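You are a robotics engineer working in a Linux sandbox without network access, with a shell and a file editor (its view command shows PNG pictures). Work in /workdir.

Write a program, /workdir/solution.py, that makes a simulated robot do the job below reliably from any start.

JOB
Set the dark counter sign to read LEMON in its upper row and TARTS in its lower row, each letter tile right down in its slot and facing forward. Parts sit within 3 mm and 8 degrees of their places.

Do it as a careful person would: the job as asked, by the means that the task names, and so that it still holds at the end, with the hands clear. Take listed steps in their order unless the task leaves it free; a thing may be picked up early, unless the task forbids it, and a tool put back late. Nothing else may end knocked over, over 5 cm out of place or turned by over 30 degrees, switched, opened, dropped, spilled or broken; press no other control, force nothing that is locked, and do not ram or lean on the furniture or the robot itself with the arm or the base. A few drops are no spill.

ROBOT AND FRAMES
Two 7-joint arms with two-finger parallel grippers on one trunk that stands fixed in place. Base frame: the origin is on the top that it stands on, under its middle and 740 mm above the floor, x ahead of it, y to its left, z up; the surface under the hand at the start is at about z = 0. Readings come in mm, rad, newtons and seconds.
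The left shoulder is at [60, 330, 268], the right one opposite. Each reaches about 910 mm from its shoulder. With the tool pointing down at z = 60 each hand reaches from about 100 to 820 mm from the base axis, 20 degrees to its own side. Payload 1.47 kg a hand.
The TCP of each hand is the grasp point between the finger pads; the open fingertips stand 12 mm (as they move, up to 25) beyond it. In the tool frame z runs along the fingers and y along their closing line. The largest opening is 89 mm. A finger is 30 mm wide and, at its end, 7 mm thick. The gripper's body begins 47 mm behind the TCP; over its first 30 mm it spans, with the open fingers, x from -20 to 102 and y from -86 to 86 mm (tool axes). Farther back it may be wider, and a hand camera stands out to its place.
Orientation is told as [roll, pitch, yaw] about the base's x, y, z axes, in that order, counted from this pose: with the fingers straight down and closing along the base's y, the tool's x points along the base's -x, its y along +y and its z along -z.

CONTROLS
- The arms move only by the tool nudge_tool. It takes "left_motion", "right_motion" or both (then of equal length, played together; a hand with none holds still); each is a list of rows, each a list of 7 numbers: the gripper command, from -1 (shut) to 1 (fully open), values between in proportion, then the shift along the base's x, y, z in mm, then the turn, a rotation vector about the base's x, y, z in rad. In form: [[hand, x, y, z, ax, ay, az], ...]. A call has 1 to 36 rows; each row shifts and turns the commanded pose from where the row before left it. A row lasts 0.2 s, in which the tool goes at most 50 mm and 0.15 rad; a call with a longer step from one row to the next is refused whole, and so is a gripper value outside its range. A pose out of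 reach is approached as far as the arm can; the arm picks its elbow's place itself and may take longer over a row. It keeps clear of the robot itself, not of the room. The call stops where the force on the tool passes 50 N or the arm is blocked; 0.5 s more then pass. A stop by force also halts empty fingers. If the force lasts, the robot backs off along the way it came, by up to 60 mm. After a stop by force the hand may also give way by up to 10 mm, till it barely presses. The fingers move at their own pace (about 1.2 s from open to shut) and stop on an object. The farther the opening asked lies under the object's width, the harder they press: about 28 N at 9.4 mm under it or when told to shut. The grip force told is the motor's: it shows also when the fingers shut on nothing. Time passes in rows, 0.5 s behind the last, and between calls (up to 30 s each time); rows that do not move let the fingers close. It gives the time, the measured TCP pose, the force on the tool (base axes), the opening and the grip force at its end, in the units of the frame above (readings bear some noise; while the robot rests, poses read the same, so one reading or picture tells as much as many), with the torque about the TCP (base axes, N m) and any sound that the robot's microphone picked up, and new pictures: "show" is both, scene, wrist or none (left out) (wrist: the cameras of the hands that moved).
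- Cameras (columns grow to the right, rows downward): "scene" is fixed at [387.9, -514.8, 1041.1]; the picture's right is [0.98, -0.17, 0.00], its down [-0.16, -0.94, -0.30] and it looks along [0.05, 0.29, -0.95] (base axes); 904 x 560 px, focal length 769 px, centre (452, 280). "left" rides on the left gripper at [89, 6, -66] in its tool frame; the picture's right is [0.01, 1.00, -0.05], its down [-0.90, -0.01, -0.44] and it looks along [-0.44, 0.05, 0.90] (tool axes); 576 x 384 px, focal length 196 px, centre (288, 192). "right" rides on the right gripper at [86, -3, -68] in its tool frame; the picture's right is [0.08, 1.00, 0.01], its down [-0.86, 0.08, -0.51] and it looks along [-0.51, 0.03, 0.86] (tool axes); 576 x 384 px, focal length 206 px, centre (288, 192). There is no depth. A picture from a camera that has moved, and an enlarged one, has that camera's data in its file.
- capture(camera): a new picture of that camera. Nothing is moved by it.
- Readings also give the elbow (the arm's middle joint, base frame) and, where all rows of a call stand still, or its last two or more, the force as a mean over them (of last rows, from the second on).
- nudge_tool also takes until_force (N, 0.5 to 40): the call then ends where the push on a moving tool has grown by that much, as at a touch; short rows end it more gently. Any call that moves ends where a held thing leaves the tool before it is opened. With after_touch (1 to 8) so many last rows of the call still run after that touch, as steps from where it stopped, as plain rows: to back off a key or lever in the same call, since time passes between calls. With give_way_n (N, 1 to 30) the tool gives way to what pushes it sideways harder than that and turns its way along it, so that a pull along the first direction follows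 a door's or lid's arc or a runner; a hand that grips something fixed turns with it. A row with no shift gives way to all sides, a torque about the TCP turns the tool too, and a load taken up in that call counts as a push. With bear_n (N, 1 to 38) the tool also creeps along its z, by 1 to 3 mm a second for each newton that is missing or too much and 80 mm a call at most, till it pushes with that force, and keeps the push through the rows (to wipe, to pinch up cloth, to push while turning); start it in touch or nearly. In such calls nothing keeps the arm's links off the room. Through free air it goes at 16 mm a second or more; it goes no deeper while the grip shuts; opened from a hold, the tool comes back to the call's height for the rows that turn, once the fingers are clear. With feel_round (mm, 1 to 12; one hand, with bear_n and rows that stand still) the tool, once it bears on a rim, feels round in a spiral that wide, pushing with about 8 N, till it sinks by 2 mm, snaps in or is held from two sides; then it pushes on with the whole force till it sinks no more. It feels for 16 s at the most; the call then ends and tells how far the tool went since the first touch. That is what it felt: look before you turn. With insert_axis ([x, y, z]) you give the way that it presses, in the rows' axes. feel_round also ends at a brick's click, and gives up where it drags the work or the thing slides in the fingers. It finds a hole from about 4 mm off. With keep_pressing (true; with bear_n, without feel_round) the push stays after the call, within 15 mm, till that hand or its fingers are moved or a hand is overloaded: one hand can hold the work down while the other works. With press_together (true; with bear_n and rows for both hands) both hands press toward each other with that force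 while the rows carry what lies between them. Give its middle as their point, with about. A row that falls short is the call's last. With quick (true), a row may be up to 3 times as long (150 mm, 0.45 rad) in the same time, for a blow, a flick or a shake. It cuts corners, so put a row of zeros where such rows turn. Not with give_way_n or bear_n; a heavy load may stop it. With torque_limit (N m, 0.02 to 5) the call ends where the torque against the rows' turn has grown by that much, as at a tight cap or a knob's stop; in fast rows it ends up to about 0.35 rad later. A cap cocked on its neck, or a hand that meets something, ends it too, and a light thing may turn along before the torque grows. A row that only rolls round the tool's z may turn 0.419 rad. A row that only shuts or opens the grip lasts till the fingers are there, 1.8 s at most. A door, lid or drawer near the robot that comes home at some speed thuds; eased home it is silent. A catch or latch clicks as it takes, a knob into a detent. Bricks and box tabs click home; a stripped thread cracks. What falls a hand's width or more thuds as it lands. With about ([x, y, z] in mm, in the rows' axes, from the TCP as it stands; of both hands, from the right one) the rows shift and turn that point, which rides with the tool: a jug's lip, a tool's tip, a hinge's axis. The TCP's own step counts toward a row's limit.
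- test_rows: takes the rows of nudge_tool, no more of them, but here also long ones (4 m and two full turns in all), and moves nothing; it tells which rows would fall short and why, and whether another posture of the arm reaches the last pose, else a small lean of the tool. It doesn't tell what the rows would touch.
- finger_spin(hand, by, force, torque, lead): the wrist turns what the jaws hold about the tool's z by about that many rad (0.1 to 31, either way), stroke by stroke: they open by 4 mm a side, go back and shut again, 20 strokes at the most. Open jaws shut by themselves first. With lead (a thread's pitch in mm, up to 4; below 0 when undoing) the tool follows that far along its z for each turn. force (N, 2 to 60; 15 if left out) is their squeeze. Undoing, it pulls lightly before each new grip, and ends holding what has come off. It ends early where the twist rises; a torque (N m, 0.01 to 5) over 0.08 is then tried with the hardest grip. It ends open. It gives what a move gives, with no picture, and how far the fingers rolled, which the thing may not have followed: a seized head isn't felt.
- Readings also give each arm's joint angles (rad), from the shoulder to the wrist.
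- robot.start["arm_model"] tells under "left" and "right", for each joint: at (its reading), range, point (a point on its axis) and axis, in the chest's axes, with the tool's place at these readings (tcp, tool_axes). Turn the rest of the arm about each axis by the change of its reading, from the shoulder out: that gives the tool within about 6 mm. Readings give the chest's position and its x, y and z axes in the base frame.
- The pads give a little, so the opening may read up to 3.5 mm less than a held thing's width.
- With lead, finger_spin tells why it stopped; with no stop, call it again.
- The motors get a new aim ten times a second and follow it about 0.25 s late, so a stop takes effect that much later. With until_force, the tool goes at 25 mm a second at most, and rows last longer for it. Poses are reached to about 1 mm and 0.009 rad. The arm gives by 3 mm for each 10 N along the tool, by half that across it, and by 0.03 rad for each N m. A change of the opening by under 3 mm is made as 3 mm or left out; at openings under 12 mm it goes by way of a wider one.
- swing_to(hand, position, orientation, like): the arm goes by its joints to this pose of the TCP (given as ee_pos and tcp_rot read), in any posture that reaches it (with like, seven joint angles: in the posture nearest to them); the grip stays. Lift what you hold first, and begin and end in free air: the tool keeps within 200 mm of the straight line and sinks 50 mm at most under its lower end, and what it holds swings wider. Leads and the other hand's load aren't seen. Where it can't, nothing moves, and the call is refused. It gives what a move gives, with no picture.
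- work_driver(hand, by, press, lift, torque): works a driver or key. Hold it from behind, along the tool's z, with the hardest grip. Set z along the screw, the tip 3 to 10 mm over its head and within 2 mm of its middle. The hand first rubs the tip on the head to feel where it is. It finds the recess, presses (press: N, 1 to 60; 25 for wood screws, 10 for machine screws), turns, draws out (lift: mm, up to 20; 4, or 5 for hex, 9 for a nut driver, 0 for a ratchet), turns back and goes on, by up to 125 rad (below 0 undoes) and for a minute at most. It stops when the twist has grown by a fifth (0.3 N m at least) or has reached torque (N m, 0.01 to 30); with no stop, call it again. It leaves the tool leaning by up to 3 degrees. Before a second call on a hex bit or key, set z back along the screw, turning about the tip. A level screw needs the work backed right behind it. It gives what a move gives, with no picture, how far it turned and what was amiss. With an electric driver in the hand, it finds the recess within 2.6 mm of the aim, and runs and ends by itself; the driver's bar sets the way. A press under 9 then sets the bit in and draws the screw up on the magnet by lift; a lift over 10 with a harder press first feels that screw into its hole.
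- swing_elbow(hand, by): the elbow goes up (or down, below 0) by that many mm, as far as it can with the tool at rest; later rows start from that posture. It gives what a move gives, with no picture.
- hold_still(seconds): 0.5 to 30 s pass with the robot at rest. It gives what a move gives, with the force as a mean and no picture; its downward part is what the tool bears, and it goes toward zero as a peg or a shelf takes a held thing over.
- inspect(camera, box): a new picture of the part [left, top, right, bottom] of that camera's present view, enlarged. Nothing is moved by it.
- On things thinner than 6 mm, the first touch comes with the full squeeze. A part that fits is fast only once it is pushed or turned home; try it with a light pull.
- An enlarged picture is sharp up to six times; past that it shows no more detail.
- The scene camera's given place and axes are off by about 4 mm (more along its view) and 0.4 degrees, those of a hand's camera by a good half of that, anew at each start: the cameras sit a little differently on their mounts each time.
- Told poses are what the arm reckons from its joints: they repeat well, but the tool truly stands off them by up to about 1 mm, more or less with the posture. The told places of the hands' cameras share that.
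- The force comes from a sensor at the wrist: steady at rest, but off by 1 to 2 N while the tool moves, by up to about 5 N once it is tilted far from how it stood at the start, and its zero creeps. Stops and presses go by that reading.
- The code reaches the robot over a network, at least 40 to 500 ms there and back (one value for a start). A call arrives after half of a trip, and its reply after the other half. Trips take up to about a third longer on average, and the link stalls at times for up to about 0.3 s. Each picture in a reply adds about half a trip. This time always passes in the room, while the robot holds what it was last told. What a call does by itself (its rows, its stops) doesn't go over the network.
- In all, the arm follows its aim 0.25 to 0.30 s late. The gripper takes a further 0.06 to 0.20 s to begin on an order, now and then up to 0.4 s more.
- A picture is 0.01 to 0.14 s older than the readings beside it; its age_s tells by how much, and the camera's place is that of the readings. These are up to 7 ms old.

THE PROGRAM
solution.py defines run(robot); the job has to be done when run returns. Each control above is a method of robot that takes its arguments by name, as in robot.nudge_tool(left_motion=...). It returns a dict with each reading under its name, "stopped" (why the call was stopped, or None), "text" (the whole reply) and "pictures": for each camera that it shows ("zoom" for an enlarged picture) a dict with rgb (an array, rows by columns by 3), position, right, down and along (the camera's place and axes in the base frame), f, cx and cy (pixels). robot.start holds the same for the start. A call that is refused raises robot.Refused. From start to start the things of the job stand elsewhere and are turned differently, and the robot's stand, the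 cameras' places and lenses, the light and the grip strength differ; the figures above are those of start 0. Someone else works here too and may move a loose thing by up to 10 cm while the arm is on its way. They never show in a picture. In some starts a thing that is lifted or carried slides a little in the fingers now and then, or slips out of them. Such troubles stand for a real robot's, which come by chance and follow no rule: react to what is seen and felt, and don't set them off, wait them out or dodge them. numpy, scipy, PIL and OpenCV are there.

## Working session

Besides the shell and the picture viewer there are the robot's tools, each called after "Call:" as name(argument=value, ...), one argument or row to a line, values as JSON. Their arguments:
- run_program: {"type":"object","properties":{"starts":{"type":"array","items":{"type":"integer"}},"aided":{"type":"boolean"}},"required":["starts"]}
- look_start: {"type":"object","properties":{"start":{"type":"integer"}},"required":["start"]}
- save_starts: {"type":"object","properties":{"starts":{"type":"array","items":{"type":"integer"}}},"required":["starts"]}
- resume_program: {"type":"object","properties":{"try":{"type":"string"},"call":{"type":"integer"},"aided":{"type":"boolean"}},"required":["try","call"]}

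Start 0 reads:
time_s: 0.0
left_ee_pos: [462.0, -25.1, 311.5]
left_tcp_rot: [-0.002, 0.0, 0.0]
left_contact_force: [0.0, 0.0, 0.0]
left_torque: [0.0, 0.0, 0.0]
left_width: 88.9
left_grasp_force: 0.0
left_joint angles: [0.59, 0.201, 0.152, 1.557, -0.03, 1.386, -2.396]
left_elbow: [146.0, 263.1, 544.9]
right_ee_pos: [404.6, -506.9, 316.4]
right_tcp_rot: [0.0, 0.0, 0.0]
right_contact_force: [0.0, 0.0, 0.0]
right_torque: [0.0, 0.0, 0.0]
right_width: 88.9
right_grasp_force: 0.1
right_joint angles: [-1.103, -0.37, 0.525, 2.101, 0.185, 1.368, 2.496]
right_elbow: [54.9, -261.1, 558.1]
chest position: [-0.0, -0.2, 268.0]
chest axes: [[1.0, 0.0002, 0.0], [-0.0002, 1.0, 0.0], [0.0, 0.0, 1.0]]
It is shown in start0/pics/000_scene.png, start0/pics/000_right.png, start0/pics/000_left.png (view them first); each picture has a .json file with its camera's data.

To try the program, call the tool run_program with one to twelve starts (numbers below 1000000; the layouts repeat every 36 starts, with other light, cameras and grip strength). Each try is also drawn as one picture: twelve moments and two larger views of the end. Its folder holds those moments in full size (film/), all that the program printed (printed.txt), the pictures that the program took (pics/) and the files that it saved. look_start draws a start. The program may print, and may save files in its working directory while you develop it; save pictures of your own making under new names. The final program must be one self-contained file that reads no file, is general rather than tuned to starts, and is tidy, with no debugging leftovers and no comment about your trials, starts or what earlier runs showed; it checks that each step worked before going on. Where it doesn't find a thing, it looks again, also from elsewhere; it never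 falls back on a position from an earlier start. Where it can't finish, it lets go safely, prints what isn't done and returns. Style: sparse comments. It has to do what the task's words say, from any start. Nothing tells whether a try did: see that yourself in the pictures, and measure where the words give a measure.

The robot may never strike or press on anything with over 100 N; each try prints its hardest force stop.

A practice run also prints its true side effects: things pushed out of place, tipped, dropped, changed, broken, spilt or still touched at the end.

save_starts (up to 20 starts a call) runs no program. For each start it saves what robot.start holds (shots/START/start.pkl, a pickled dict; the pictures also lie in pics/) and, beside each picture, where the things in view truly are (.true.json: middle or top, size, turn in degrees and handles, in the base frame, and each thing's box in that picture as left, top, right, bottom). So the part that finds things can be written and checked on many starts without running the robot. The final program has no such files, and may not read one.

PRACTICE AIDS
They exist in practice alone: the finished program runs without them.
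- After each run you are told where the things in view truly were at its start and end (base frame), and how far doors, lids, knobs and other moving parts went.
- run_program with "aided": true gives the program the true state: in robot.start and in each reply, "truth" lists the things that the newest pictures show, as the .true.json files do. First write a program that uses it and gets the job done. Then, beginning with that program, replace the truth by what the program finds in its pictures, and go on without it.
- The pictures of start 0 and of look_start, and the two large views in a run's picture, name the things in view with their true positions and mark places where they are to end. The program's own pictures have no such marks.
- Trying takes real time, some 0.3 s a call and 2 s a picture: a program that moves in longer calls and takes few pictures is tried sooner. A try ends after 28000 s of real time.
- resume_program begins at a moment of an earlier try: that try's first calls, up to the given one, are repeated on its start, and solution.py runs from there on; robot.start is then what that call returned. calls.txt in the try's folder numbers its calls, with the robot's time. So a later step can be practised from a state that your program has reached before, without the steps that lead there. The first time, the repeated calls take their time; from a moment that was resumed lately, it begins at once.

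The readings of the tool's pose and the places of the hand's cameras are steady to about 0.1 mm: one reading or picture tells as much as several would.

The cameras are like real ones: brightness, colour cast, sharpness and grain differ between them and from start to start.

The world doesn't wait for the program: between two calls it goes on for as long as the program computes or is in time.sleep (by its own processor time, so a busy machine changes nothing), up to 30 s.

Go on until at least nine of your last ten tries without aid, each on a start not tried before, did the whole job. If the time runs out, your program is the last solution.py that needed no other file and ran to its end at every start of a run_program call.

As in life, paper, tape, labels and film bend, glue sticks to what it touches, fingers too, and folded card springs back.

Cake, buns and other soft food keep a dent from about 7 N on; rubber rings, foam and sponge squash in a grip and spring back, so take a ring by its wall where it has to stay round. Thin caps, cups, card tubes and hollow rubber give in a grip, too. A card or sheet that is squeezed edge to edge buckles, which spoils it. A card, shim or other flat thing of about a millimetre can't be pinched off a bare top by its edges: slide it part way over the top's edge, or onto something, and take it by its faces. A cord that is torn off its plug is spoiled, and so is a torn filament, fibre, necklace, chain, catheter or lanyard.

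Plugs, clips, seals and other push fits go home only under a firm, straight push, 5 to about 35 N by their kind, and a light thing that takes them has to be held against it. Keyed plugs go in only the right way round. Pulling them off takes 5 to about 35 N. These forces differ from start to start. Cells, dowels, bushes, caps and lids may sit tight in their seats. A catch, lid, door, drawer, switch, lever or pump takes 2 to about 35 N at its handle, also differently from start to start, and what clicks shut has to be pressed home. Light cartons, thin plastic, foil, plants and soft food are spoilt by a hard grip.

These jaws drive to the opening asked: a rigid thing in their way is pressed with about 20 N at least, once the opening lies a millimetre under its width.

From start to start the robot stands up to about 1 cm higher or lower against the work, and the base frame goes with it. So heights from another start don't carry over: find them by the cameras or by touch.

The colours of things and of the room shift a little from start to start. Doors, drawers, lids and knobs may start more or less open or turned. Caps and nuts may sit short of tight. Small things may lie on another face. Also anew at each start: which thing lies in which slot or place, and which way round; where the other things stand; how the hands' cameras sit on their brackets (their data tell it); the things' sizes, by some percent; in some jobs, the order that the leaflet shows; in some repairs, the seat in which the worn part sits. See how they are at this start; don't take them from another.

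```bash
cd /workdir && ls -laR . | head -50 && cat start0/pics/*.json; nproc; python3 -c "import cv2, scipy, numpy, PIL; print(cv2.__version__, scipy.__version__, numpy.__version__, PIL.__version__)"; pip list 2>/dev/null
```

```text
.:
total 16
drwxr-xr-x  4 agent agent 4096 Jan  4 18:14 .
drwxr-xr-x 22 root  root  4096 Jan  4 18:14 ..
drwxr-xr-x  2 agent agent 4096 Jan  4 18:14 pics
drwxr-xr-x  3 agent agent 4096 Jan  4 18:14 start0

./pics:
total 8
drwxr-xr-x 2 agent agent 4096 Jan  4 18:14 .
drwxr-xr-x 4 agent agent 4096 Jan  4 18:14 ..

./start0:
total 12
drwxr-xr-x 3 agent agent 4096 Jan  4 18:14 .
drwxr-xr-x 4 agent agent 4096 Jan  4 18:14 ..
drwxr-xr-x 2 agent agent 4096 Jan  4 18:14 pics

./start0/pics:
total 1416
drwxr-xr-x 2 agent agent   4096 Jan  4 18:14 .
drwxr-xr-x 3 agent agent   4096 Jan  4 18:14 ..
-rw-r--r-- 1 agent agent    194 Jan  1  1970 000_left.json
-rw-r--r-- 1 agent agent 267969 Jan  1  1970 000_left.png
-rw-r--r-- 1 agent agent    197 Jan  1  1970 000_right.json
-rw-r--r-- 1 agent agent 345994 Jan  1  1970 000_right.png
-rw-r--r-- 1 agent agent    196 Jan  1  1970 000_scene.json
-rw-r--r-- 1 agent agent 807311 Jan  1  1970 000_scene.png
{"position": [373.9, -19.7, 377.2], "right": [-0.0128, 0.999, 0.043], "down": [0.8955, -0.0077, 0.4449], "along": [0.4448, 0.0443, -0.8945], "f": 196.3, "cx": 288.0, "cy": 192.0, "age_s": 0.043}{"position": [318.3, -511.0, 384.1], "right": [-0.0811, 0.9966, -0.0117], "down": [0.8553, 0.0757, 0.5125], "along": [0.5117, 0.0315, -0.8586], "f": 205.5, "cx": 288.0, "cy": 192.0, "age_s": 0.045}{"position": [387.9, -514.8, 1041.1], "right": [0.985, -0.1725, 0.0], "down": [-0.1646, -0.9399, -0.2993], "along": [0.0516, 0.2948, -0.9542], "f": 769.3, "cx": 452.0, "cy": 280.0, "age_s": 0.041}2
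4.12.0 1.16.1 2.3.5 12.3.0
```

View /workdir/start0/pics/000_scene.png

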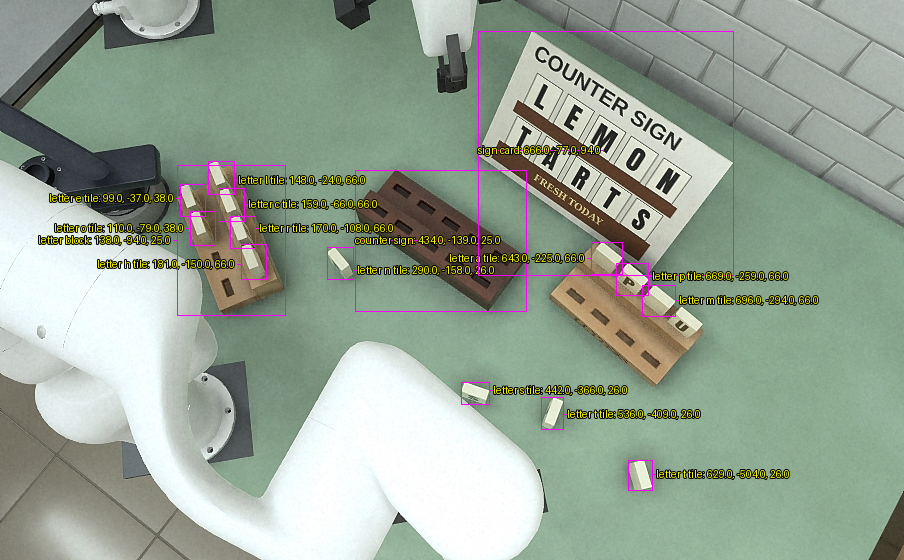

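View /workdir/start0/pics/000_right.png

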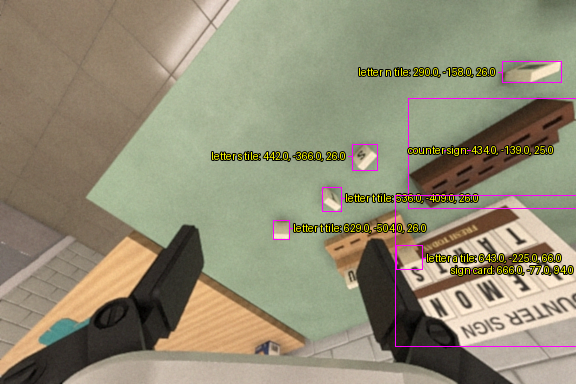

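View /workdir/start0/pics/000_left.png

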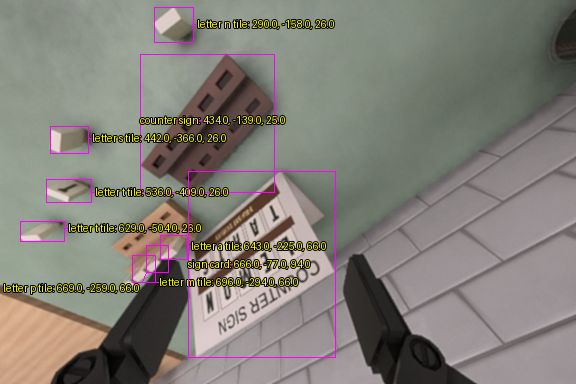

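Call:
save_starts(
  starts=[0,1,2,3,4,5,6,7,8,9,10,11,12,13,14,15,16,17,18,19],
)

```text
shots/0: start.pkl, pics/000_scene.true.json, pics/000_right.true.json, pics/000_left.true.json
shots/1: start.pkl, pics/000_scene.true.json, pics/000_right.true.json, pics/000_left.true.json
shots/2: start.pkl, pics/000_scene.true.json, pics/000_right.true.json, pics/000_left.true.json
shots/3: start.pkl, pics/000_scene.true.json, pics/000_right.true.json, pics/000_left.true.json
shots/4: start.pkl, pics/000_scene.true.json, pics/000_right.true.json, pics/000_left.true.json
shots/5: start.pkl, pics/000_scene.true.json, pics/000_right.true.json, pics/000_left.true.json
shots/6: start.pkl, pics/000_scene.true.json, pics/000_right.true.json, pics/000_left.true.json
shots/7: start.pkl, pics/000_scene.true.json, pics/000_right.true.json, pics/000_left.true.json
shots/8: start.pkl, pics/000_scene.true.json, pics/000_right.true.json, pics/000_left.true.json
shots/9: start.pkl, pics/000_scene.true.json, pics/000_right.true.json, pics/000_left.true.json
shots/10: start.pkl, pics/000_scene.true.json, pics/000_right.true.json, pics/000_left.true.json
shots/11: start.pkl, pics/000_scene.true.json, pics/000_right.true.json, pics/000_left.true.json
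shots/12: start.pkl, pics/000_scene.true.json, pics/000_right.true.json, pics/000_left.true.json
shots/13: start.pkl, pics/000_scene.true.json, pics/000_right.true.json, pics/000_left.true.json
shots/14: start.pkl, pics/000_scene.true.json, pics/000_right.true.json, pics/000_left.true.json
shots/15: start.pkl, pics/000_scene.true.json, pics/000_right.true.json, pics/000_left.true.json
shots/16: start.pkl, pics/000_scene.true.json, pics/000_right.true.json, pics/000_left.true.json
shots/17: start.pkl, pics/000_scene.true.json, pics/000_right.true.json, pics/000_left.true.json
shots/18: start.pkl, pics/000_scene.true.json, pics/000_right.true.json, pics/000_left.true.json
shots/19: start.pkl, pics/000_scene.true.json, pics/000_right.true.json, pics/000_left.true.json
```

```bash
cd /workdir && ls -R shots/0 && cat shots/0/pics/000_scene.true.json && echo && python3 -c "
import pickle
d=pickle.load(open('shots/0/start.pkl','rb'))
for k,v in d.items():
    if k=='pictures':
        for c,p in v.items(): print(c,{a:(b.shape if a=='rgb' else b) for a,b in p.items()})
    else: print(k,repr(v))
"
```

```text
shots/0:
pics
start.pkl

shots/0/pics:
000_left.json
000_left.png
000_left.true.json
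000_right.json
000_right.png
000_right.true.json
000_scene.json
000_scene.png
000_scene.true.json
{"time_s": 0.0, "things": [{"name": "counter sign", "centre": [434.0, -139.0, 25.0], "size": [228.0, 91.0, 51.0], "yaw": 134.0, "tilt": 0, "foot_top_z": [0.0, 50.0], "box": [355, 170, 526, 311]}, {"name": "letter t tile", "centre": [629.0, -504.0, 26.0], "size": [34.0, 13.0, 53.0], "yaw": 93.0, "tilt": 0, "foot_top_z": [0.0, 52.0], "box": [628, 460, 652, 490]}, {"name": "letter a tile", "centre": [643.0, -225.0, 66.0], "size": [34.0, 13.0, 53.0], "yaw": 129.0, "tilt": 0, "foot_top_z": [40.0, 92.0], "box": [591, 242, 622, 274]}, {"name": "letter r tile", "centre": [170.0, -108.0, 66.0], "size": [34.0, 13.0, 53.0], "yaw": 104.0, "tilt": 0, "foot_top_z": [40.0, 92.0], "box": [230, 216, 255, 248]}, {"name": "letter t tile", "centre": [536.0, -409.0, 26.0], "size": [34.0, 13.0, 53.0], "yaw": -122.0, "tilt": 0, "foot_top_z": [0.0, 52.0], "box": [541, 397, 563, 429]}, {"name": "letter s tile", "centre": [442.0, -366.0, 26.0], "size": [34.0, 13.0, 53.0], "yaw": -29.0, "tilt": 0, "foot_top_z": [0.0, 52.0], "box": [461, 382, 489, 404]}, {"name": "letter l tile", "centre": [148.0, -24.0, 66.0], "size": [34.0, 13.0, 53.0], "yaw": 105.0, "tilt": 0, "foot_top_z": [40.0, 92.0], "box": [208, 161, 234, 194]}, {"name": "letter e tile", "centre": [99.0, -37.0, 38.0], "size": [34.0, 13.0, 53.0], "yaw": 105.0, "tilt": 0, "foot_top_z": [11.0, 64.0], "box": [180, 184, 205, 216]}, {"name": "letter m tile", "centre": [696.0, -294.0, 66.0], "size": [34.0, 13.0, 53.0], "yaw": 129.0, "tilt": 0, "foot_top_z": [40.0, 92.0], "box": [642, 285, 675, 316]}, {"name": "letter o tile", "centre": [110.0, -79.0, 38.0], "size": [34.0, 13.0, 53.0], "yaw": 104.0, "tilt": 0, "foot_top_z": [11.0, 64.0], "box": [190, 211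, 215, 245]}, {"name": "letter n tile", "centre": [290.0, -158.0, 26.0], "size": [34.0, 13.0, 53.0], "yaw": -60.0, "tilt": 0, "foot_top_z": [0.0, 52.0], "box": [327, 247, 353, 279]}, {"name": "sign card", "centre": [666.0, -77.0, 94.0], "size": [302.0, 149.0, 189.0], "yaw": -48.0, "tilt": 0, "foot_top_z": [0.0, 188.0], "box": [478, 31, 733, 275]}, {"name": "letter c tile", "centre": [159.0, -66.0, 66.0], "size": [34.0, 13.0, 53.0], "yaw": -75.0, "tilt": 0, "foot_top_z": [40.0, 92.0], "box": [219, 188, 244, 221]}, {"name": "letter h tile", "centre": [181.0, -150.0, 66.0], "size": [34.0, 13.0, 53.0], "yaw": -75.0, "tilt": 0, "foot_top_z": [40.0, 92.0], "box": [241, 244, 266, 279]}, {"name": "letter p tile", "centre": [669.0, -259.0, 66.0], "size": [34.0, 13.0, 53.0], "yaw": -52.0, "tilt": 0, "foot_top_z": [40.0, 92.0], "box": [616, 263, 648, 295]}, {"name": "letter block", "centre": [138.0, -94.0, 25.0], "size": [185.0, 91.0, 51.0], "yaw": -75.0, "tilt": 0, "foot_top_z": [0.0, 50.0], "box": [177, 165, 285, 315]}]}
stopped None
text 'time_s: 0.0\nleft_ee_pos: [462.0, -25.1, 311.5]\nleft_tcp_rot: [-0.002, 0.0, 0.0]\nleft_contact_force: [0.0, 0.0, 0.0]\nleft_torque: [0.0, 0.0, 0.0]\nleft_width: 88.9\nleft_grasp_force: 0.0\nleft_joint angles: [0.59, 0.201, 0.152, 1.557, -0.03, 1.386, -2.396]\nleft_elbow: [146.0, 263.1, 544.9]\nright_ee_pos: [404.6, -506.9, 316.4]\nright_tcp_rot: [0.0, 0.0, 0.0]\nright_contact_force: [0.0, 0.0, 0.0]\nright_torque: [0.0, 0.0, 0.0]\nright_width: 88.9\nright_grasp_force: 0.1\nright_joint angles: [-1.103, -0.37, 0.525, 2.101, 0.185, 1.368, 2.496]\nright_elbow: [54.9, -261.1, 558.1]\nchest position: [-0.0, -0.2, 268.0]\nchest axes: [[1.0, 0.0002, 0.0], [-0.0002, 1.0, 0.0], [0.0, 0.0, 1.0]]'
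time_s 0.0
left_ee_pos [462.0, -25.1, 311.5]
left_tcp_rot [-0.002, 0.0, 0.0]
left_contact_force [0.0, 0.0, 0.0]
left_torque [0.0, 0.0, 0.0]
left_width 88.9
left_grasp_force 0.0
left_joint angles [0.59, 0.201, 0.152, 1.557, -0.03, 1.386, -2.396]
left_elbow [146.0, 263.1, 544.9]
right_ee_pos [404.6, -506.9, 316.4]
right_tcp_rot [0.0, 0.0, 0.0]
right_contact_force [0.0, 0.0, 0.0]
right_torque [0.0, 0.0, 0.0]
right_width 88.9
right_grasp_force 0.1
right_joint angles [-1.103, -0.37, 0.525, 2.101, 0.185, 1.368, 2.496]
right_elbow [54.9, -261.1, 558.1]
chest position [-0.0, -0.2, 268.0]
chest axes [[1.0, 0.0002, 0.0], [-0.0002, 1.0, 0.0], [0.0, 0.0, 1.0]]
scene {'position': array([ 387.9, -514.8, 1041.1]), 'right': array([ 0.985 , -0.1725,  0.    ]), 'down': array([-0.1646, -0.9399, -0.2993]), 'along': array([ 0.0516,  0.2948, -0.9542]), 'f': 769.3, 'cx': 452.0, 'cy': 280.0, 'age_s': 0.041, 'rgb': (560, 904, 3)}
right {'position': array([ 318.3, -511. ,  384.1]), 'right': array([-0.0811,  0.9966, -0.0117]), 'down': array([0.8553, 0.0757, 0.5125]), 'along': array([ 0.5117,  0.0315, -0.8586]), 'f': 205.5, 'cx': 288.0, 'cy': 192.0, 'age_s': 0.045, 'rgb': (384, 576, 3)}
left {'position': array([373.9, -19.7, 377.2]), 'right': array([-0.0128,  0.999 ,  0.043 ]), 'down': array([ 0.8955, -0.0077,  0.4449]), 'along': array([ 0.4448,  0.0443, -0.8945]), 'f': 196.3, 'cx': 288.0, 'cy': 192.0, 'age_s': 0.043, 'rgb': (384, 576, 3)}
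arm_model {'left': {'at': [0.59044, 0.20071, 0.15132, 1.55648, -0.02985, 1.38544, -2.39669], 'range': [[-3.05433, 3.05433], [-2.02458, 2.05949], [-3.05433, 3.05433], [-0.05236, 3.15905], [-3.05433, 3.05433], [-1.65806, 3.10669], [-3.05433, 3.05433]], 'point': [[60.0, 330.0, 0.0], [60.0, 330.0, 0.0], [108.5, 297.5, 287.2], [146.4, 262.6, 276.8], [406.0, 26.6, 290.3], [406.0, 26.6, 290.3], [462.0, -25.1, 193.4]], 'axis': [[0.0, 0.0, -1.0], [0.5568, 0.8307, 0.0], [-0.1656, 0.111, -0.9799], [0.6732, 0.7389, -0.0301], [-0.723, 0.6661, 0.1831], [0.6775, 0.7355, -0.0007], [-0.0004, 0.0014, 1.0]], 'slides': [False, False, False, False, False, False, False], 'tcp': [462.0, -25.3, 43.6], 'tool_axes': [[-1.0, -0.0006, -0.0004], [-0.0006, 1.0, -0.0014], [0.0004, -0.0014, -1.0]]}, 'right': {'at': [-1.10322, -0.36949, 0.52517, 2.1005, 0.18535, 1.36781, 2.49634], 'range': [[-3.05433, 3.05433], [-2.02458, 2.05949], [-3.05433, 3.05433], [-0.05236, 3.15905], [-3.05433, 3.05433], [-1.65806, 3.10669], [-3.05433, 3.05433]], 'point': [[60.0, -330.0, 0.0], [60.0, -330.0, 0.0], [12.3, -235.6, 273.3], [54.9, -261.5, 289.7], [343.7, -461.2, 295.2], [343.7, -461.2, 295.2], [404.4, -507.0, 198.2]], 'axis': [[0.0, 0.0, 1.0], [0.8927, 0.4507, 0.0], [-0.1627, 0.3223, 0.9325], [0.5617, 0.8073, -0.181], [0.7822, -0.5895, -0.2016], [0.6017, 0.7987, -0.0006], [-0.0004, -0.0004, -1.0]], 'slides': [False, False, False, False, False, False, False], 'tcp': [404.3, -507.0, 48.4], 'tool_axes': [[-1.0, 0.0005, 0.0004], [0.0005, 1.0, -0.0004], [-0.0004, -0.0004, -1.0]]}}
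```

View /workdir/shots/0/pics/000_scene.png

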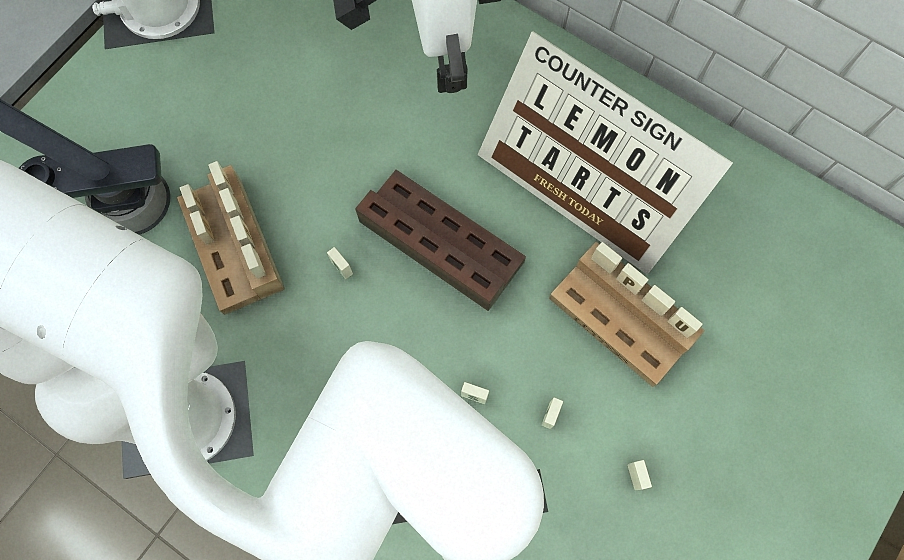

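Call:
save_starts(
  starts=[20,21,22,23,24,25,26,27,28,29,30,31,32,33,34,35],
)

```text
shots/20: start.pkl, pics/000_scene.true.json, pics/000_right.true.json, pics/000_left.true.json
shots/21: start.pkl, pics/000_scene.true.json, pics/000_right.true.json, pics/000_left.true.json
shots/22: start.pkl, pics/000_scene.true.json, pics/000_right.true.json, pics/000_left.true.json
shots/23: start.pkl, pics/000_scene.true.json, pics/000_right.true.json, pics/000_left.true.json
shots/24: start.pkl, pics/000_scene.true.json, pics/000_right.true.json, pics/000_left.true.json
shots/25: start.pkl, pics/000_scene.true.json, pics/000_right.true.json, pics/000_left.true.json
shots/26: start.pkl, pics/000_scene.true.json, pics/000_right.true.json, pics/000_left.true.json
shots/27: start.pkl, pics/000_scene.true.json, pics/000_right.true.json, pics/000_left.true.json
shots/28: start.pkl, pics/000_scene.true.json, pics/000_right.true.json, pics/000_left.true.json
shots/29: start.pkl, pics/000_scene.true.json, pics/000_right.true.json, pics/000_left.true.json
shots/30: start.pkl, pics/000_scene.true.json, pics/000_right.true.json, pics/000_left.true.json
shots/31: start.pkl, pics/000_scene.true.json, pics/000_right.true.json, pics/000_left.true.json
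shots/32: start.pkl, pics/000_scene.true.json, pics/000_right.true.json, pics/000_left.true.json
shots/33: start.pkl, pics/000_scene.true.json, pics/000_right.true.json, pics/000_left.true.json
shots/34: start.pkl, pics/000_scene.true.json, pics/000_right.true.json, pics/000_left.true.json
shots/35: start.pkl, pics/000_scene.true.json, pics/000_right.true.json, pics/000_left.true.json
```

```bash
cd /workdir && mkdir -p view && python3 -c "
from PIL import Image, ImageDraw
for k in range(9):
    im=Image.new('RGB',(1808,1120))
    for i in range(4):
        s=k*4+i
        a=Image.open(f'shots/{s}/pics/000_scene.png'); ImageDraw.Draw(a).text((5,5),str(s),fill='red',font_size=30)
        im.paste(a,((i%2)*904,(i//2)*560))
    im.save(f'view/m{k}.png')
"
```

```text
(no output)
```

View /workdir/view/m0.png

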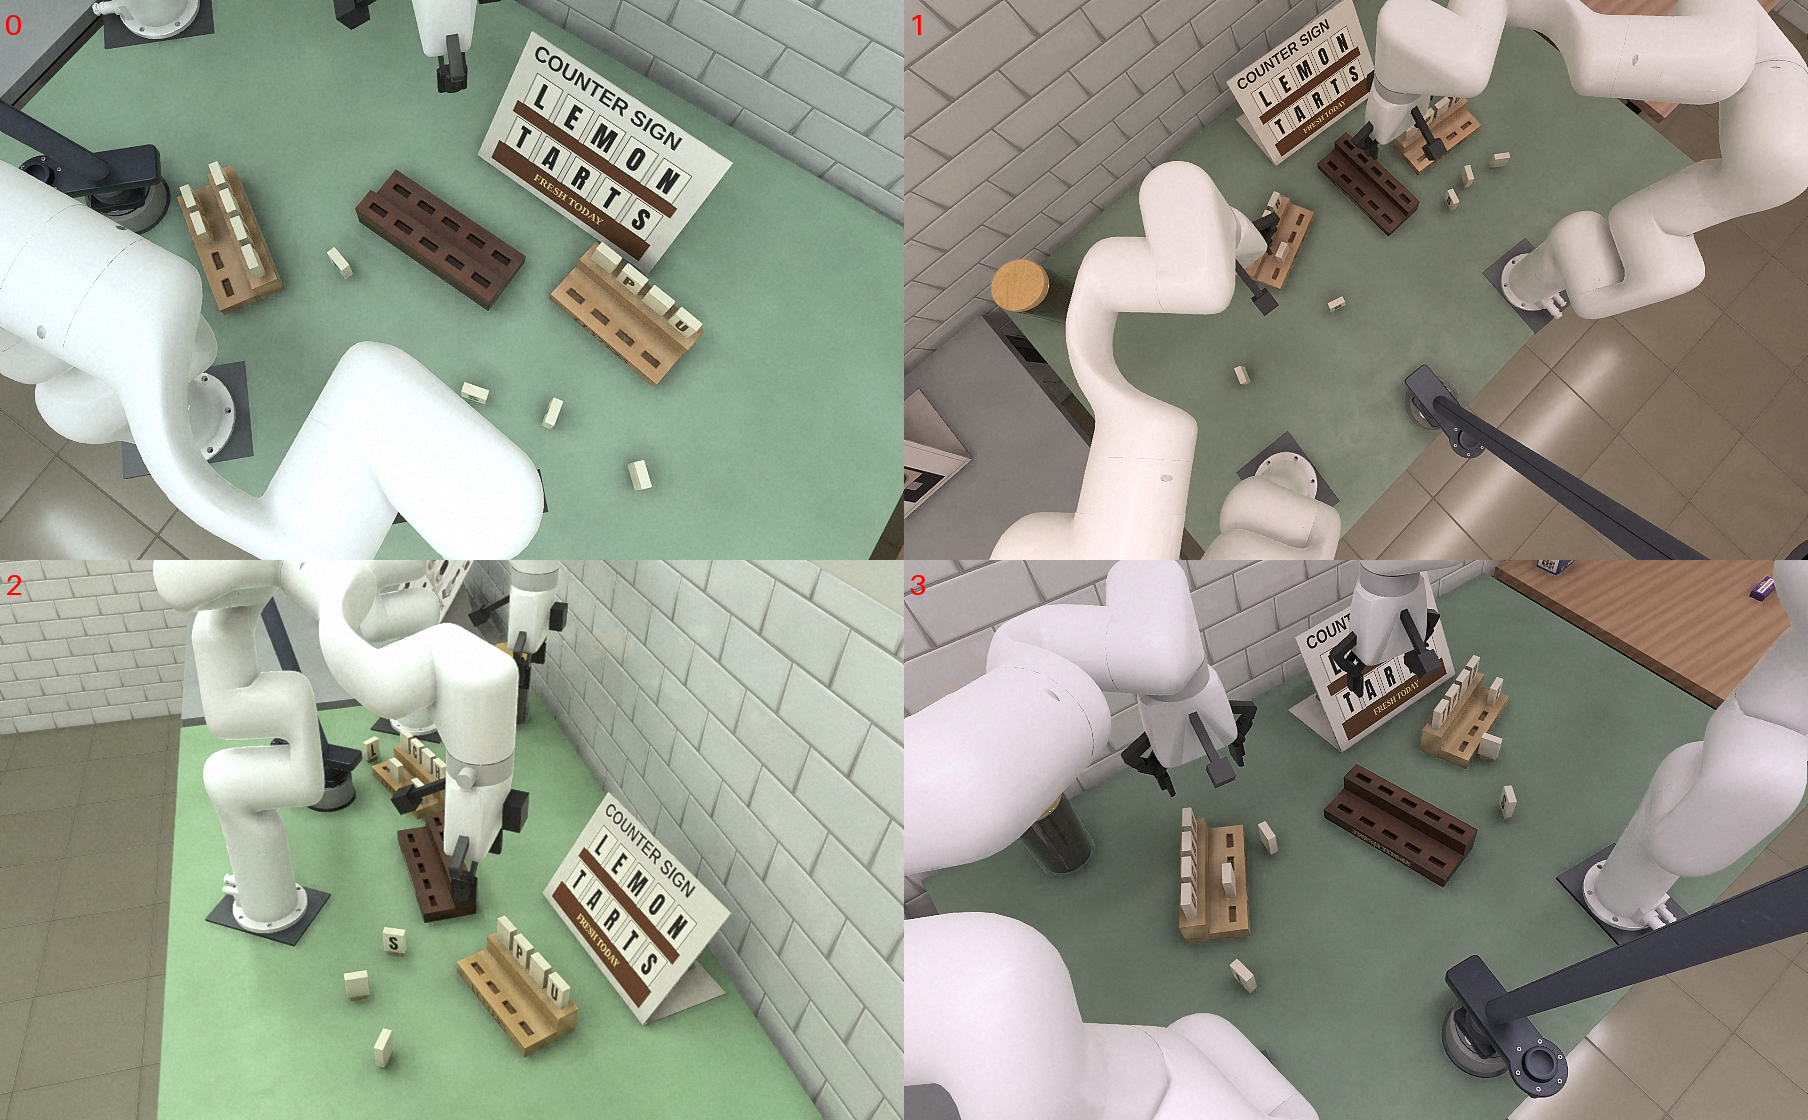

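View /workdir/view/m1.png

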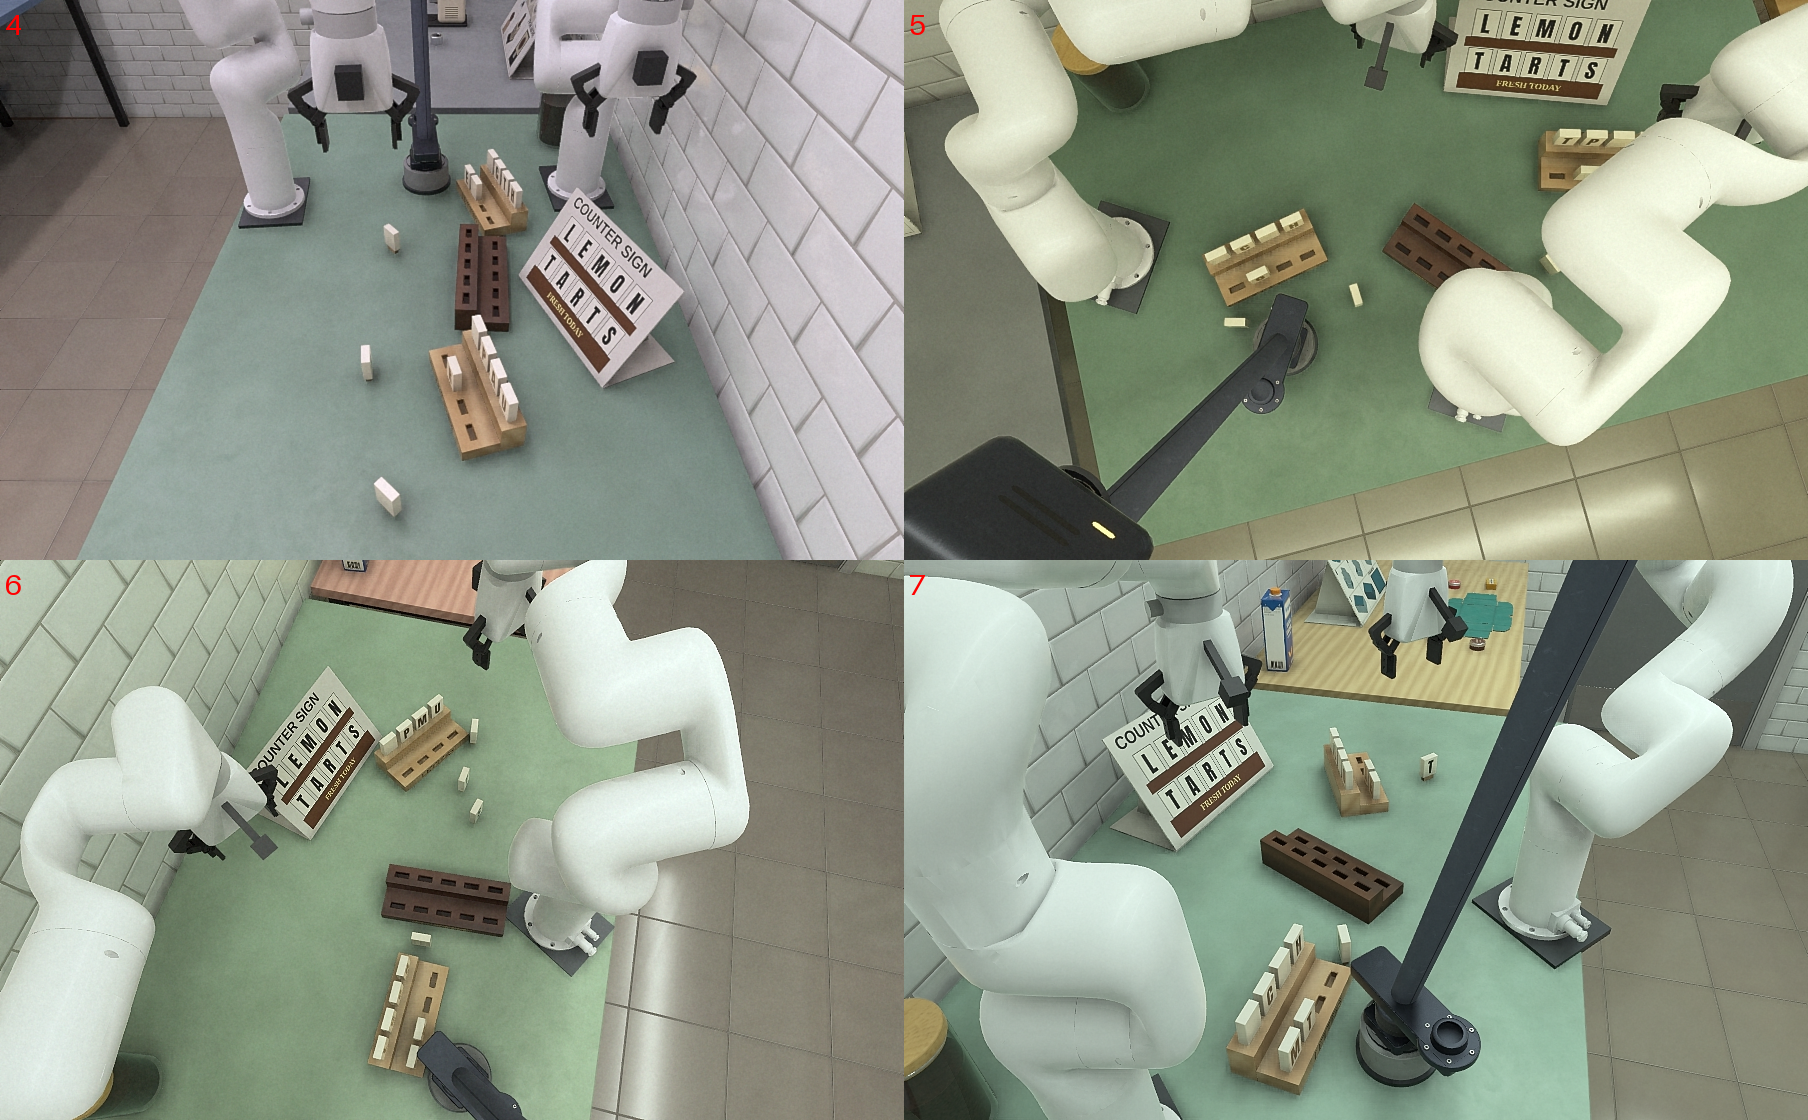

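```bash
cd /workdir && cat > truth.py <<'E'
import json, glob, pickle, numpy as np
def truth(s):
    out=[]
    for c in ['scene','left','right']:
        for t in json.load(open(f'/workdir/shots/{s}/pics/000_{c}.true.json'))['things']:
            if not any(o['name']==t['name'] and o.get('centre')==t.get('centre') for o in out): out.append(t)
    return out
def start(s): return pickle.load(open(f'/workdir/shots/{s}/start.pkl','rb'))
E
python3 - <<'E'
from truth import *
import cv2, collections
names=collections.Counter()
for k in range(3):
  big=np.full((3*420,4*450,3),255,np.uint8)
  for i in range(12):
    s=k*12+i
    im=np.full((420,450,3),255,np.uint8)
    def P(x,y): return (int(200-y*0.33),int(340-x*0.33))
    for t in truth(s):
        names[t['name']]+=1
        if 'centre' not in t: print(s,t); continue
        c=np.array(t['centre'][:2]); a=np.radians(t.get('yaw',0) or 0); u=np.array([np.cos(a),np.sin(a)]); v=np.array([-u[1],u[0]])
        w,d=t['size'][0]/2,t['size'][1]/2
        pts=np.array([P(*(c+u*w*p+v*d*q)) for p,q in[(1,1),(1,-1),(-1,-1),(-1,1)]])
        col=(0,0,0) if 'tile' in t['name'] else (0,0,200) if t['name']=='counter sign' else (0,150,200)
        cv2.polylines(im,[pts],True,col,1)
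        if 'tile' in t['name']:
            cv2.putText(im,t['name'].split()[1].upper(),P(c[0]-10,c[1]-20),0,0.35,(200,0,0),1)
            if t['tilt']: print(s,t)
    for y in(330,-330): cv2.circle(im,P(60,y),21,(100,100,100),1)
    cv2.circle(im,P(0,0),18,(0,0,0),1)
    d=start(s)
    for h in('left','right'): cv2.drawMarker(im,P(*d[h+'_ee_pos'][:2]),(0,150,0),0,8)
    cv2.putText(im,str(s),(5,20),0,0.7,(0,0,255),2); cv2.rectangle(im,(0,0),(449,419),(0,0,0),1)
    big[(i//4)*420:(i//4+1)*420,(i%4)*450:(i%4+1)*450]=im
  cv2.imwrite(f'view/top{k}.png',big)
print(names)
for s in range(36):
    T=truth(s); d=start(s); p=d['pictures']
    sg=[t for t in T if t['name']=='counter sign']
    tl=[t for t in T if 'tile' in t['name']]
    print(s, [(t['centre'],t['size'],t['yaw'],t['foot_top_z']) for t in sg], len(tl), tl[0]['size'], ''.join(sorted(t['name'].split()[1] for t in tl)), p['scene']['position'].round(), p['scene']['f'], p['left']['f'],p['right']['f'])
E
```

```text
9 {'name': 'letter l tile', 'centre': [89.0, 195.0, -1.0], 'size': [34.0, 13.0, 53.0], 'yaw': 9.0, 'tilt': 90, 'foot_top_z': [-8.0, 6.0], 'box': [455, 212, 475, 228]}
14 {'name': 'letter t tile', 'centre': [182.0, -231.0, 2.0], 'size': [37.0, 14.0, 57.0], 'yaw': 34.0, 'tilt': 90, 'foot_top_z': [-5.0, 10.0], 'box': [513, 474, 554, 504]}
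17 {'name': 'letter l tile', 'centre': [184.0, 150.0, 1.0], 'size': [35.0, 13.0, 54.0], 'yaw': 16.0, 'tilt': 90, 'foot_top_z': [-6.0, 8.0], 'box': [219, 283, 247, 297]}
18 {'name': 'letter l tile', 'centre': [195.0, 240.0, -2.0], 'size': [34.0, 13.0, 53.0], 'yaw': -25.0, 'tilt': 90, 'foot_top_z': [-9.0, 5.0], 'box': [289, 400, 310, 421]}
21 {'name': 'letter s tile', 'centre': [202.0, 63.0, 12.0], 'size': [35.0, 14.0, 54.0], 'yaw': -48.0, 'tilt': 90, 'foot_top_z': [-5.0, 30.0], 'box': [536, 200, 559, 221]}
25 {'name': 'letter t tile', 'centre': [544.0, -44.0, 6.0], 'size': [34.0, 13.0, 52.0], 'yaw': 169.0, 'tilt': 90, 'foot_top_z': [-1.0, 12.0], 'box': [443, 363, 478, 391]}
Counter({'letter t tile': 72, 'letter block': 38, 'counter sign': 36, 'letter a tile': 36, 'letter r tile': 36, 'letter s tile': 36, 'letter l tile': 36, 'letter m tile': 36, 'letter o tile': 36, 'letter e tile': 35, 'letter h tile': 35, 'letter n tile': 34, 'letter p tile': 33, 'letter u tile': 26, 'sign card': 21, 'letter c tile': 21, 'lid': 5, 'glass storage jar': 4})
0 [([434.0, -139.0, 25.0], [228.0, 91.0, 51.0], 134.0, [0.0, 50.0])] 13 [34.0, 13.0, 53.0] acehlmnoprstt [ 388. -515. 1041.] 769.3 196.3 205.5
1 [([450.0, -192.0, 25.0], [230.0, 91.0, 51.0], -175.0, [-1.0, 50.0])] 14 [34.0, 13.0, 53.0] acehlmnoprsttu [ 110.  113. 1067.] 503.2 214.2 205.5
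2 [([292.0, -150.0, 21.0], [230.0, 91.0, 51.0], -55.0, [-4.0, 47.0])] 14 [34.0, 13.0, 53.0] acehlmnoprsttu [  684. -1114.   929.] 769.3 221.4 197.3
3 [([352.0, -95.0, 21.0], [242.0, 96.0, 54.0], -157.0, [-6.0, 48.0])] 13 [36.0, 14.0, 56.0] acehlmnoprstt [-135.  294.  864.] 625.5 203.3 215.4
4 [([350.0, 83.0, 18.0], [230.0, 91.0, 51.0], 172.0, [-7.0, 44.0])] 13 [34.0, 13.0, 53.0] acehlmnoprstt [1109.  -38.  716.] 570.3 196.9 213.8
5 [([213.0, -234.0, 20.0], [233.0, 93.0, 52.0], -108.0, [-6.0, 46.0])] 13 [35.0, 14.0, 54.0] aehlmnoprsttu [   4. -134. 1135.] 655.9 218.1 202.4
6 [([231.0, -203.0, 22.0], [233.0, 92.0, 52.0], -145.0, [-4.0, 48.0])] 13 [35.0, 13.0, 54.0] aehlmnoprsttu [   7.   11. 1022.] 548.3 190.9 179.4
7 [([322.0, -113.0, 20.0], [233.0, 92.0, 52.0], 15.0, [-6.0, 46.0])] 14 [35.0, 13.0, 54.0] acehlmnoprsttu [-353.  325.  711.] 637.9 195.8 185.9
8 [([298.0, -118.0, 23.0], [241.0, 95.0, 54.0], 46.0, [-4.0, 49.0])] 14 [36.0, 14.0, 56.0] acehlmnoprsttu [ 408. -848.  666.] 732.7 184.8 210.2
9 [([380.0, -25.0, 18.0], [230.0, 91.0, 51.0], -137.0, [-8.0, 44.0])] 14 [34.0, 13.0, 53.0] acehlmnoprsttu [ 1232. -1004.  1232.] 769.3 197.3 221.8
10 [([321.0, -118.0, 17.0], [233.0, 92.0, 52.0], 66.0, [-9.0, 43.0])] 14 [35.0, 13.0, 54.0] acehlmnoprsttu [  393. -1166.   788.] 769.3 182.4 204.8
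11 [([361.0, -19.0, 18.0], [230.0, 91.0, 51.0], 157.0, [-8.0, 43.0])] 13 [34.0, 13.0, 53.0] aehlmnoprsttu [  553. -1096.   876.] 769.3 195.3 188.9
12 [([292.0, -29.0, 25.0], [224.0, 89.0, 50.0], -174.0, [0.0, 50.0])] 14 [33.0, 13.0, 52.0] acehlmnoprsttu [ 213. -284. 1083.] 693.8 199.2 205.4
13 [([481.0, -84.0, 21.0], [231.0, 92.0, 52.0], 64.0, [-5.0, 47.0])] 13 [34.0, 13.0, 54.0] acehlmnoprstt [ -43.   77. 1038.] 769.3 223.9 179.0
14 [([451.0, 42.0, 23.0], [247.0, 98.0, 55.0], -62.0, [-5.0, 50.0])] 13 [37.0, 14.0, 57.0] aehlmnoprsttu [-128. -334.  816.] 565.6 221.3 179.4
15 [([512.0, 26.0, 17.0], [233.0, 92.0, 52.0], -83.0, [-9.0, 43.0])] 13 [35.0, 13.0, 54.0] acehlmnoprstt [ 269. -268. 1063.] 574.3 188.7 183.6
16 [([223.0, -132.0, 22.0], [239.0, 95.0, 53.0], 26.0, [-5.0, 48.0])] 13 [36.0, 14.0, 55.0] aehlmnoprsttu [ 537. -872.  499.] 650.4 201.2 201.2
17 [([248.0, -327.0, 20.0], [232.0, 92.0, 52.0], -33.0, [-6.0, 46.0])] 12 [35.0, 13.0, 54.0] acehlmorsttu [-577. -778.  454.] 696.3 219.2 221.4
18 [([320.0, -136.0, 17.0], [230.0, 91.0, 51.0], -157.0, [-9.0, 43.0])] 13 [34.0, 13.0, 53.0] acehlmoprsttu [-192.  204.  883.] 619.4 179.9 199.6
19 [([358.0, 184.0, 24.0], [239.0, 95.0, 53.0], -13.0, [-3.0, 51.0])] 13 [36.0, 14.0, 55.0] aehlmnoprsttu [ 227.  457. 1066.] 769.3 184.0 221.5
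20 [([259.0, -187.0, 24.0], [226.0, 90.0, 50.0], -42.0, [-1.0, 49.0])] 14 [34.0, 13.0, 52.0] acehlmnoprsttu [  258. -1172.   387.] 769.3 213.6 188.0
21 [([389.0, 112.0, 21.0], [233.0, 93.0, 52.0], 26.0, [-5.0, 47.0])] 13 [35.0, 14.0, 54.0] aehlmnoprsttu [ 490.  439. 1118.] 487.6 195.3 177.6
22 [([321.0, -243.0, 21.0], [225.0, 89.0, 50.0], -52.0, [-4.0, 46.0])] 12 [33.0, 13.0, 52.0] acehlmnorstt [-232.  182.  896.] 571.2 183.0 181.4
23 [([449.0, -87.0, 21.0], [240.0, 95.0, 54.0], -148.0, [-6.0, 48.0])] 14 [36.0, 14.0, 56.0] acehlmnoprsttu [  46.  -10. 1040.] 491.1 205.5 210.1
24 [([350.0, -149.0, 17.0], [225.0, 89.0, 50.0], 75.0, [-8.0, 42.0])] 13 [33.0, 13.0, 52.0] aehlmnoprsttu [ -29.  -31. 1090.] 452.8 178.1 200.6
25 [([357.0, 15.0, 24.0], [226.0, 90.0, 50.0], 103.0, [-1.0, 49.0])] 13 [34.0, 13.0, 52.0] aehlmnoprsttu [ 957. -304.  753.] 530.4 214.6 204.1
26 [([305.0, 153.0, 25.0], [231.0, 92.0, 52.0], -99.0, [0.0, 51.0])] 13 [34.0, 13.0, 53.0] acehlmnoprstt [  53.  184. 1066.] 769.3 216.6 204.0
27 [([311.0, -152.0, 16.0], [229.0, 91.0, 51.0], 38.0, [-10.0, 41.0])] 13 [34.0, 13.0, 53.0] aehlmnoprsttu [-118. -100. 1042.] 769.3 206.7 179.7
28 [([245.0, -201.0, 17.0], [225.0, 89.0, 50.0], -73.0, [-8.0, 42.0])] 13 [33.0, 13.0, 52.0] aehlmnoprsttu [  400. -1049.   350.] 694.2 204.6 207.8
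29 [([423.0, 110.0, 18.0], [228.0, 90.0, 51.0], -31.0, [-8.0, 43.0])] 13 [34.0, 13.0, 53.0] acehlmnoprstt [ 311.  285. 1050.] 620.2 201.7 176.6
30 [([363.0, -49.0, 18.0], [236.0, 94.0, 53.0], -141.0, [-9.0, 44.0])] 13 [35.0, 14.0, 55.0] acehlmnoprstt [  23. -519. 1385.] 769.3 216.8 193.5
31 [([285.0, -186.0, 25.0], [231.0, 92.0, 51.0], -160.0, [-1.0, 50.0])] 13 [34.0, 13.0, 53.0] aehlmnoprsttu [ -94.   40. 1084.] 769.3 216.5 219.7
32 [([221.0, -215.0, 22.0], [227.0, 90.0, 51.0], 21.0, [-3.0, 47.0])] 13 [34.0, 13.0, 53.0] aehlmnoprsttu [ -21.  -87. 1025.] 608.8 190.1 191.8
33 [([297.0, -218.0, 25.0], [231.0, 92.0, 51.0], 100.0, [-1.0, 50.0])] 12 [34.0, 13.0, 53.0] acehlmnorstt [  30. -378. 1108.] 769.3 206.4 186.7
34 [([323.0, -274.0, 18.0], [235.0, 93.0, 52.0], 94.0, [-8.0, 44.0])] 11 [35.0, 14.0, 54.0] almnoprsttu [ -908. -1887.  1225.] 769.3 180.3 213.6
35 [([342.0, -186.0, 17.0], [225.0, 89.0, 50.0], 136.0, [-8.0, 42.0])] 13 [34.0, 13.0, 52.0] aehlmnoprsttu [  74. -261. 1110.] 769.3 211.8 219.0
```

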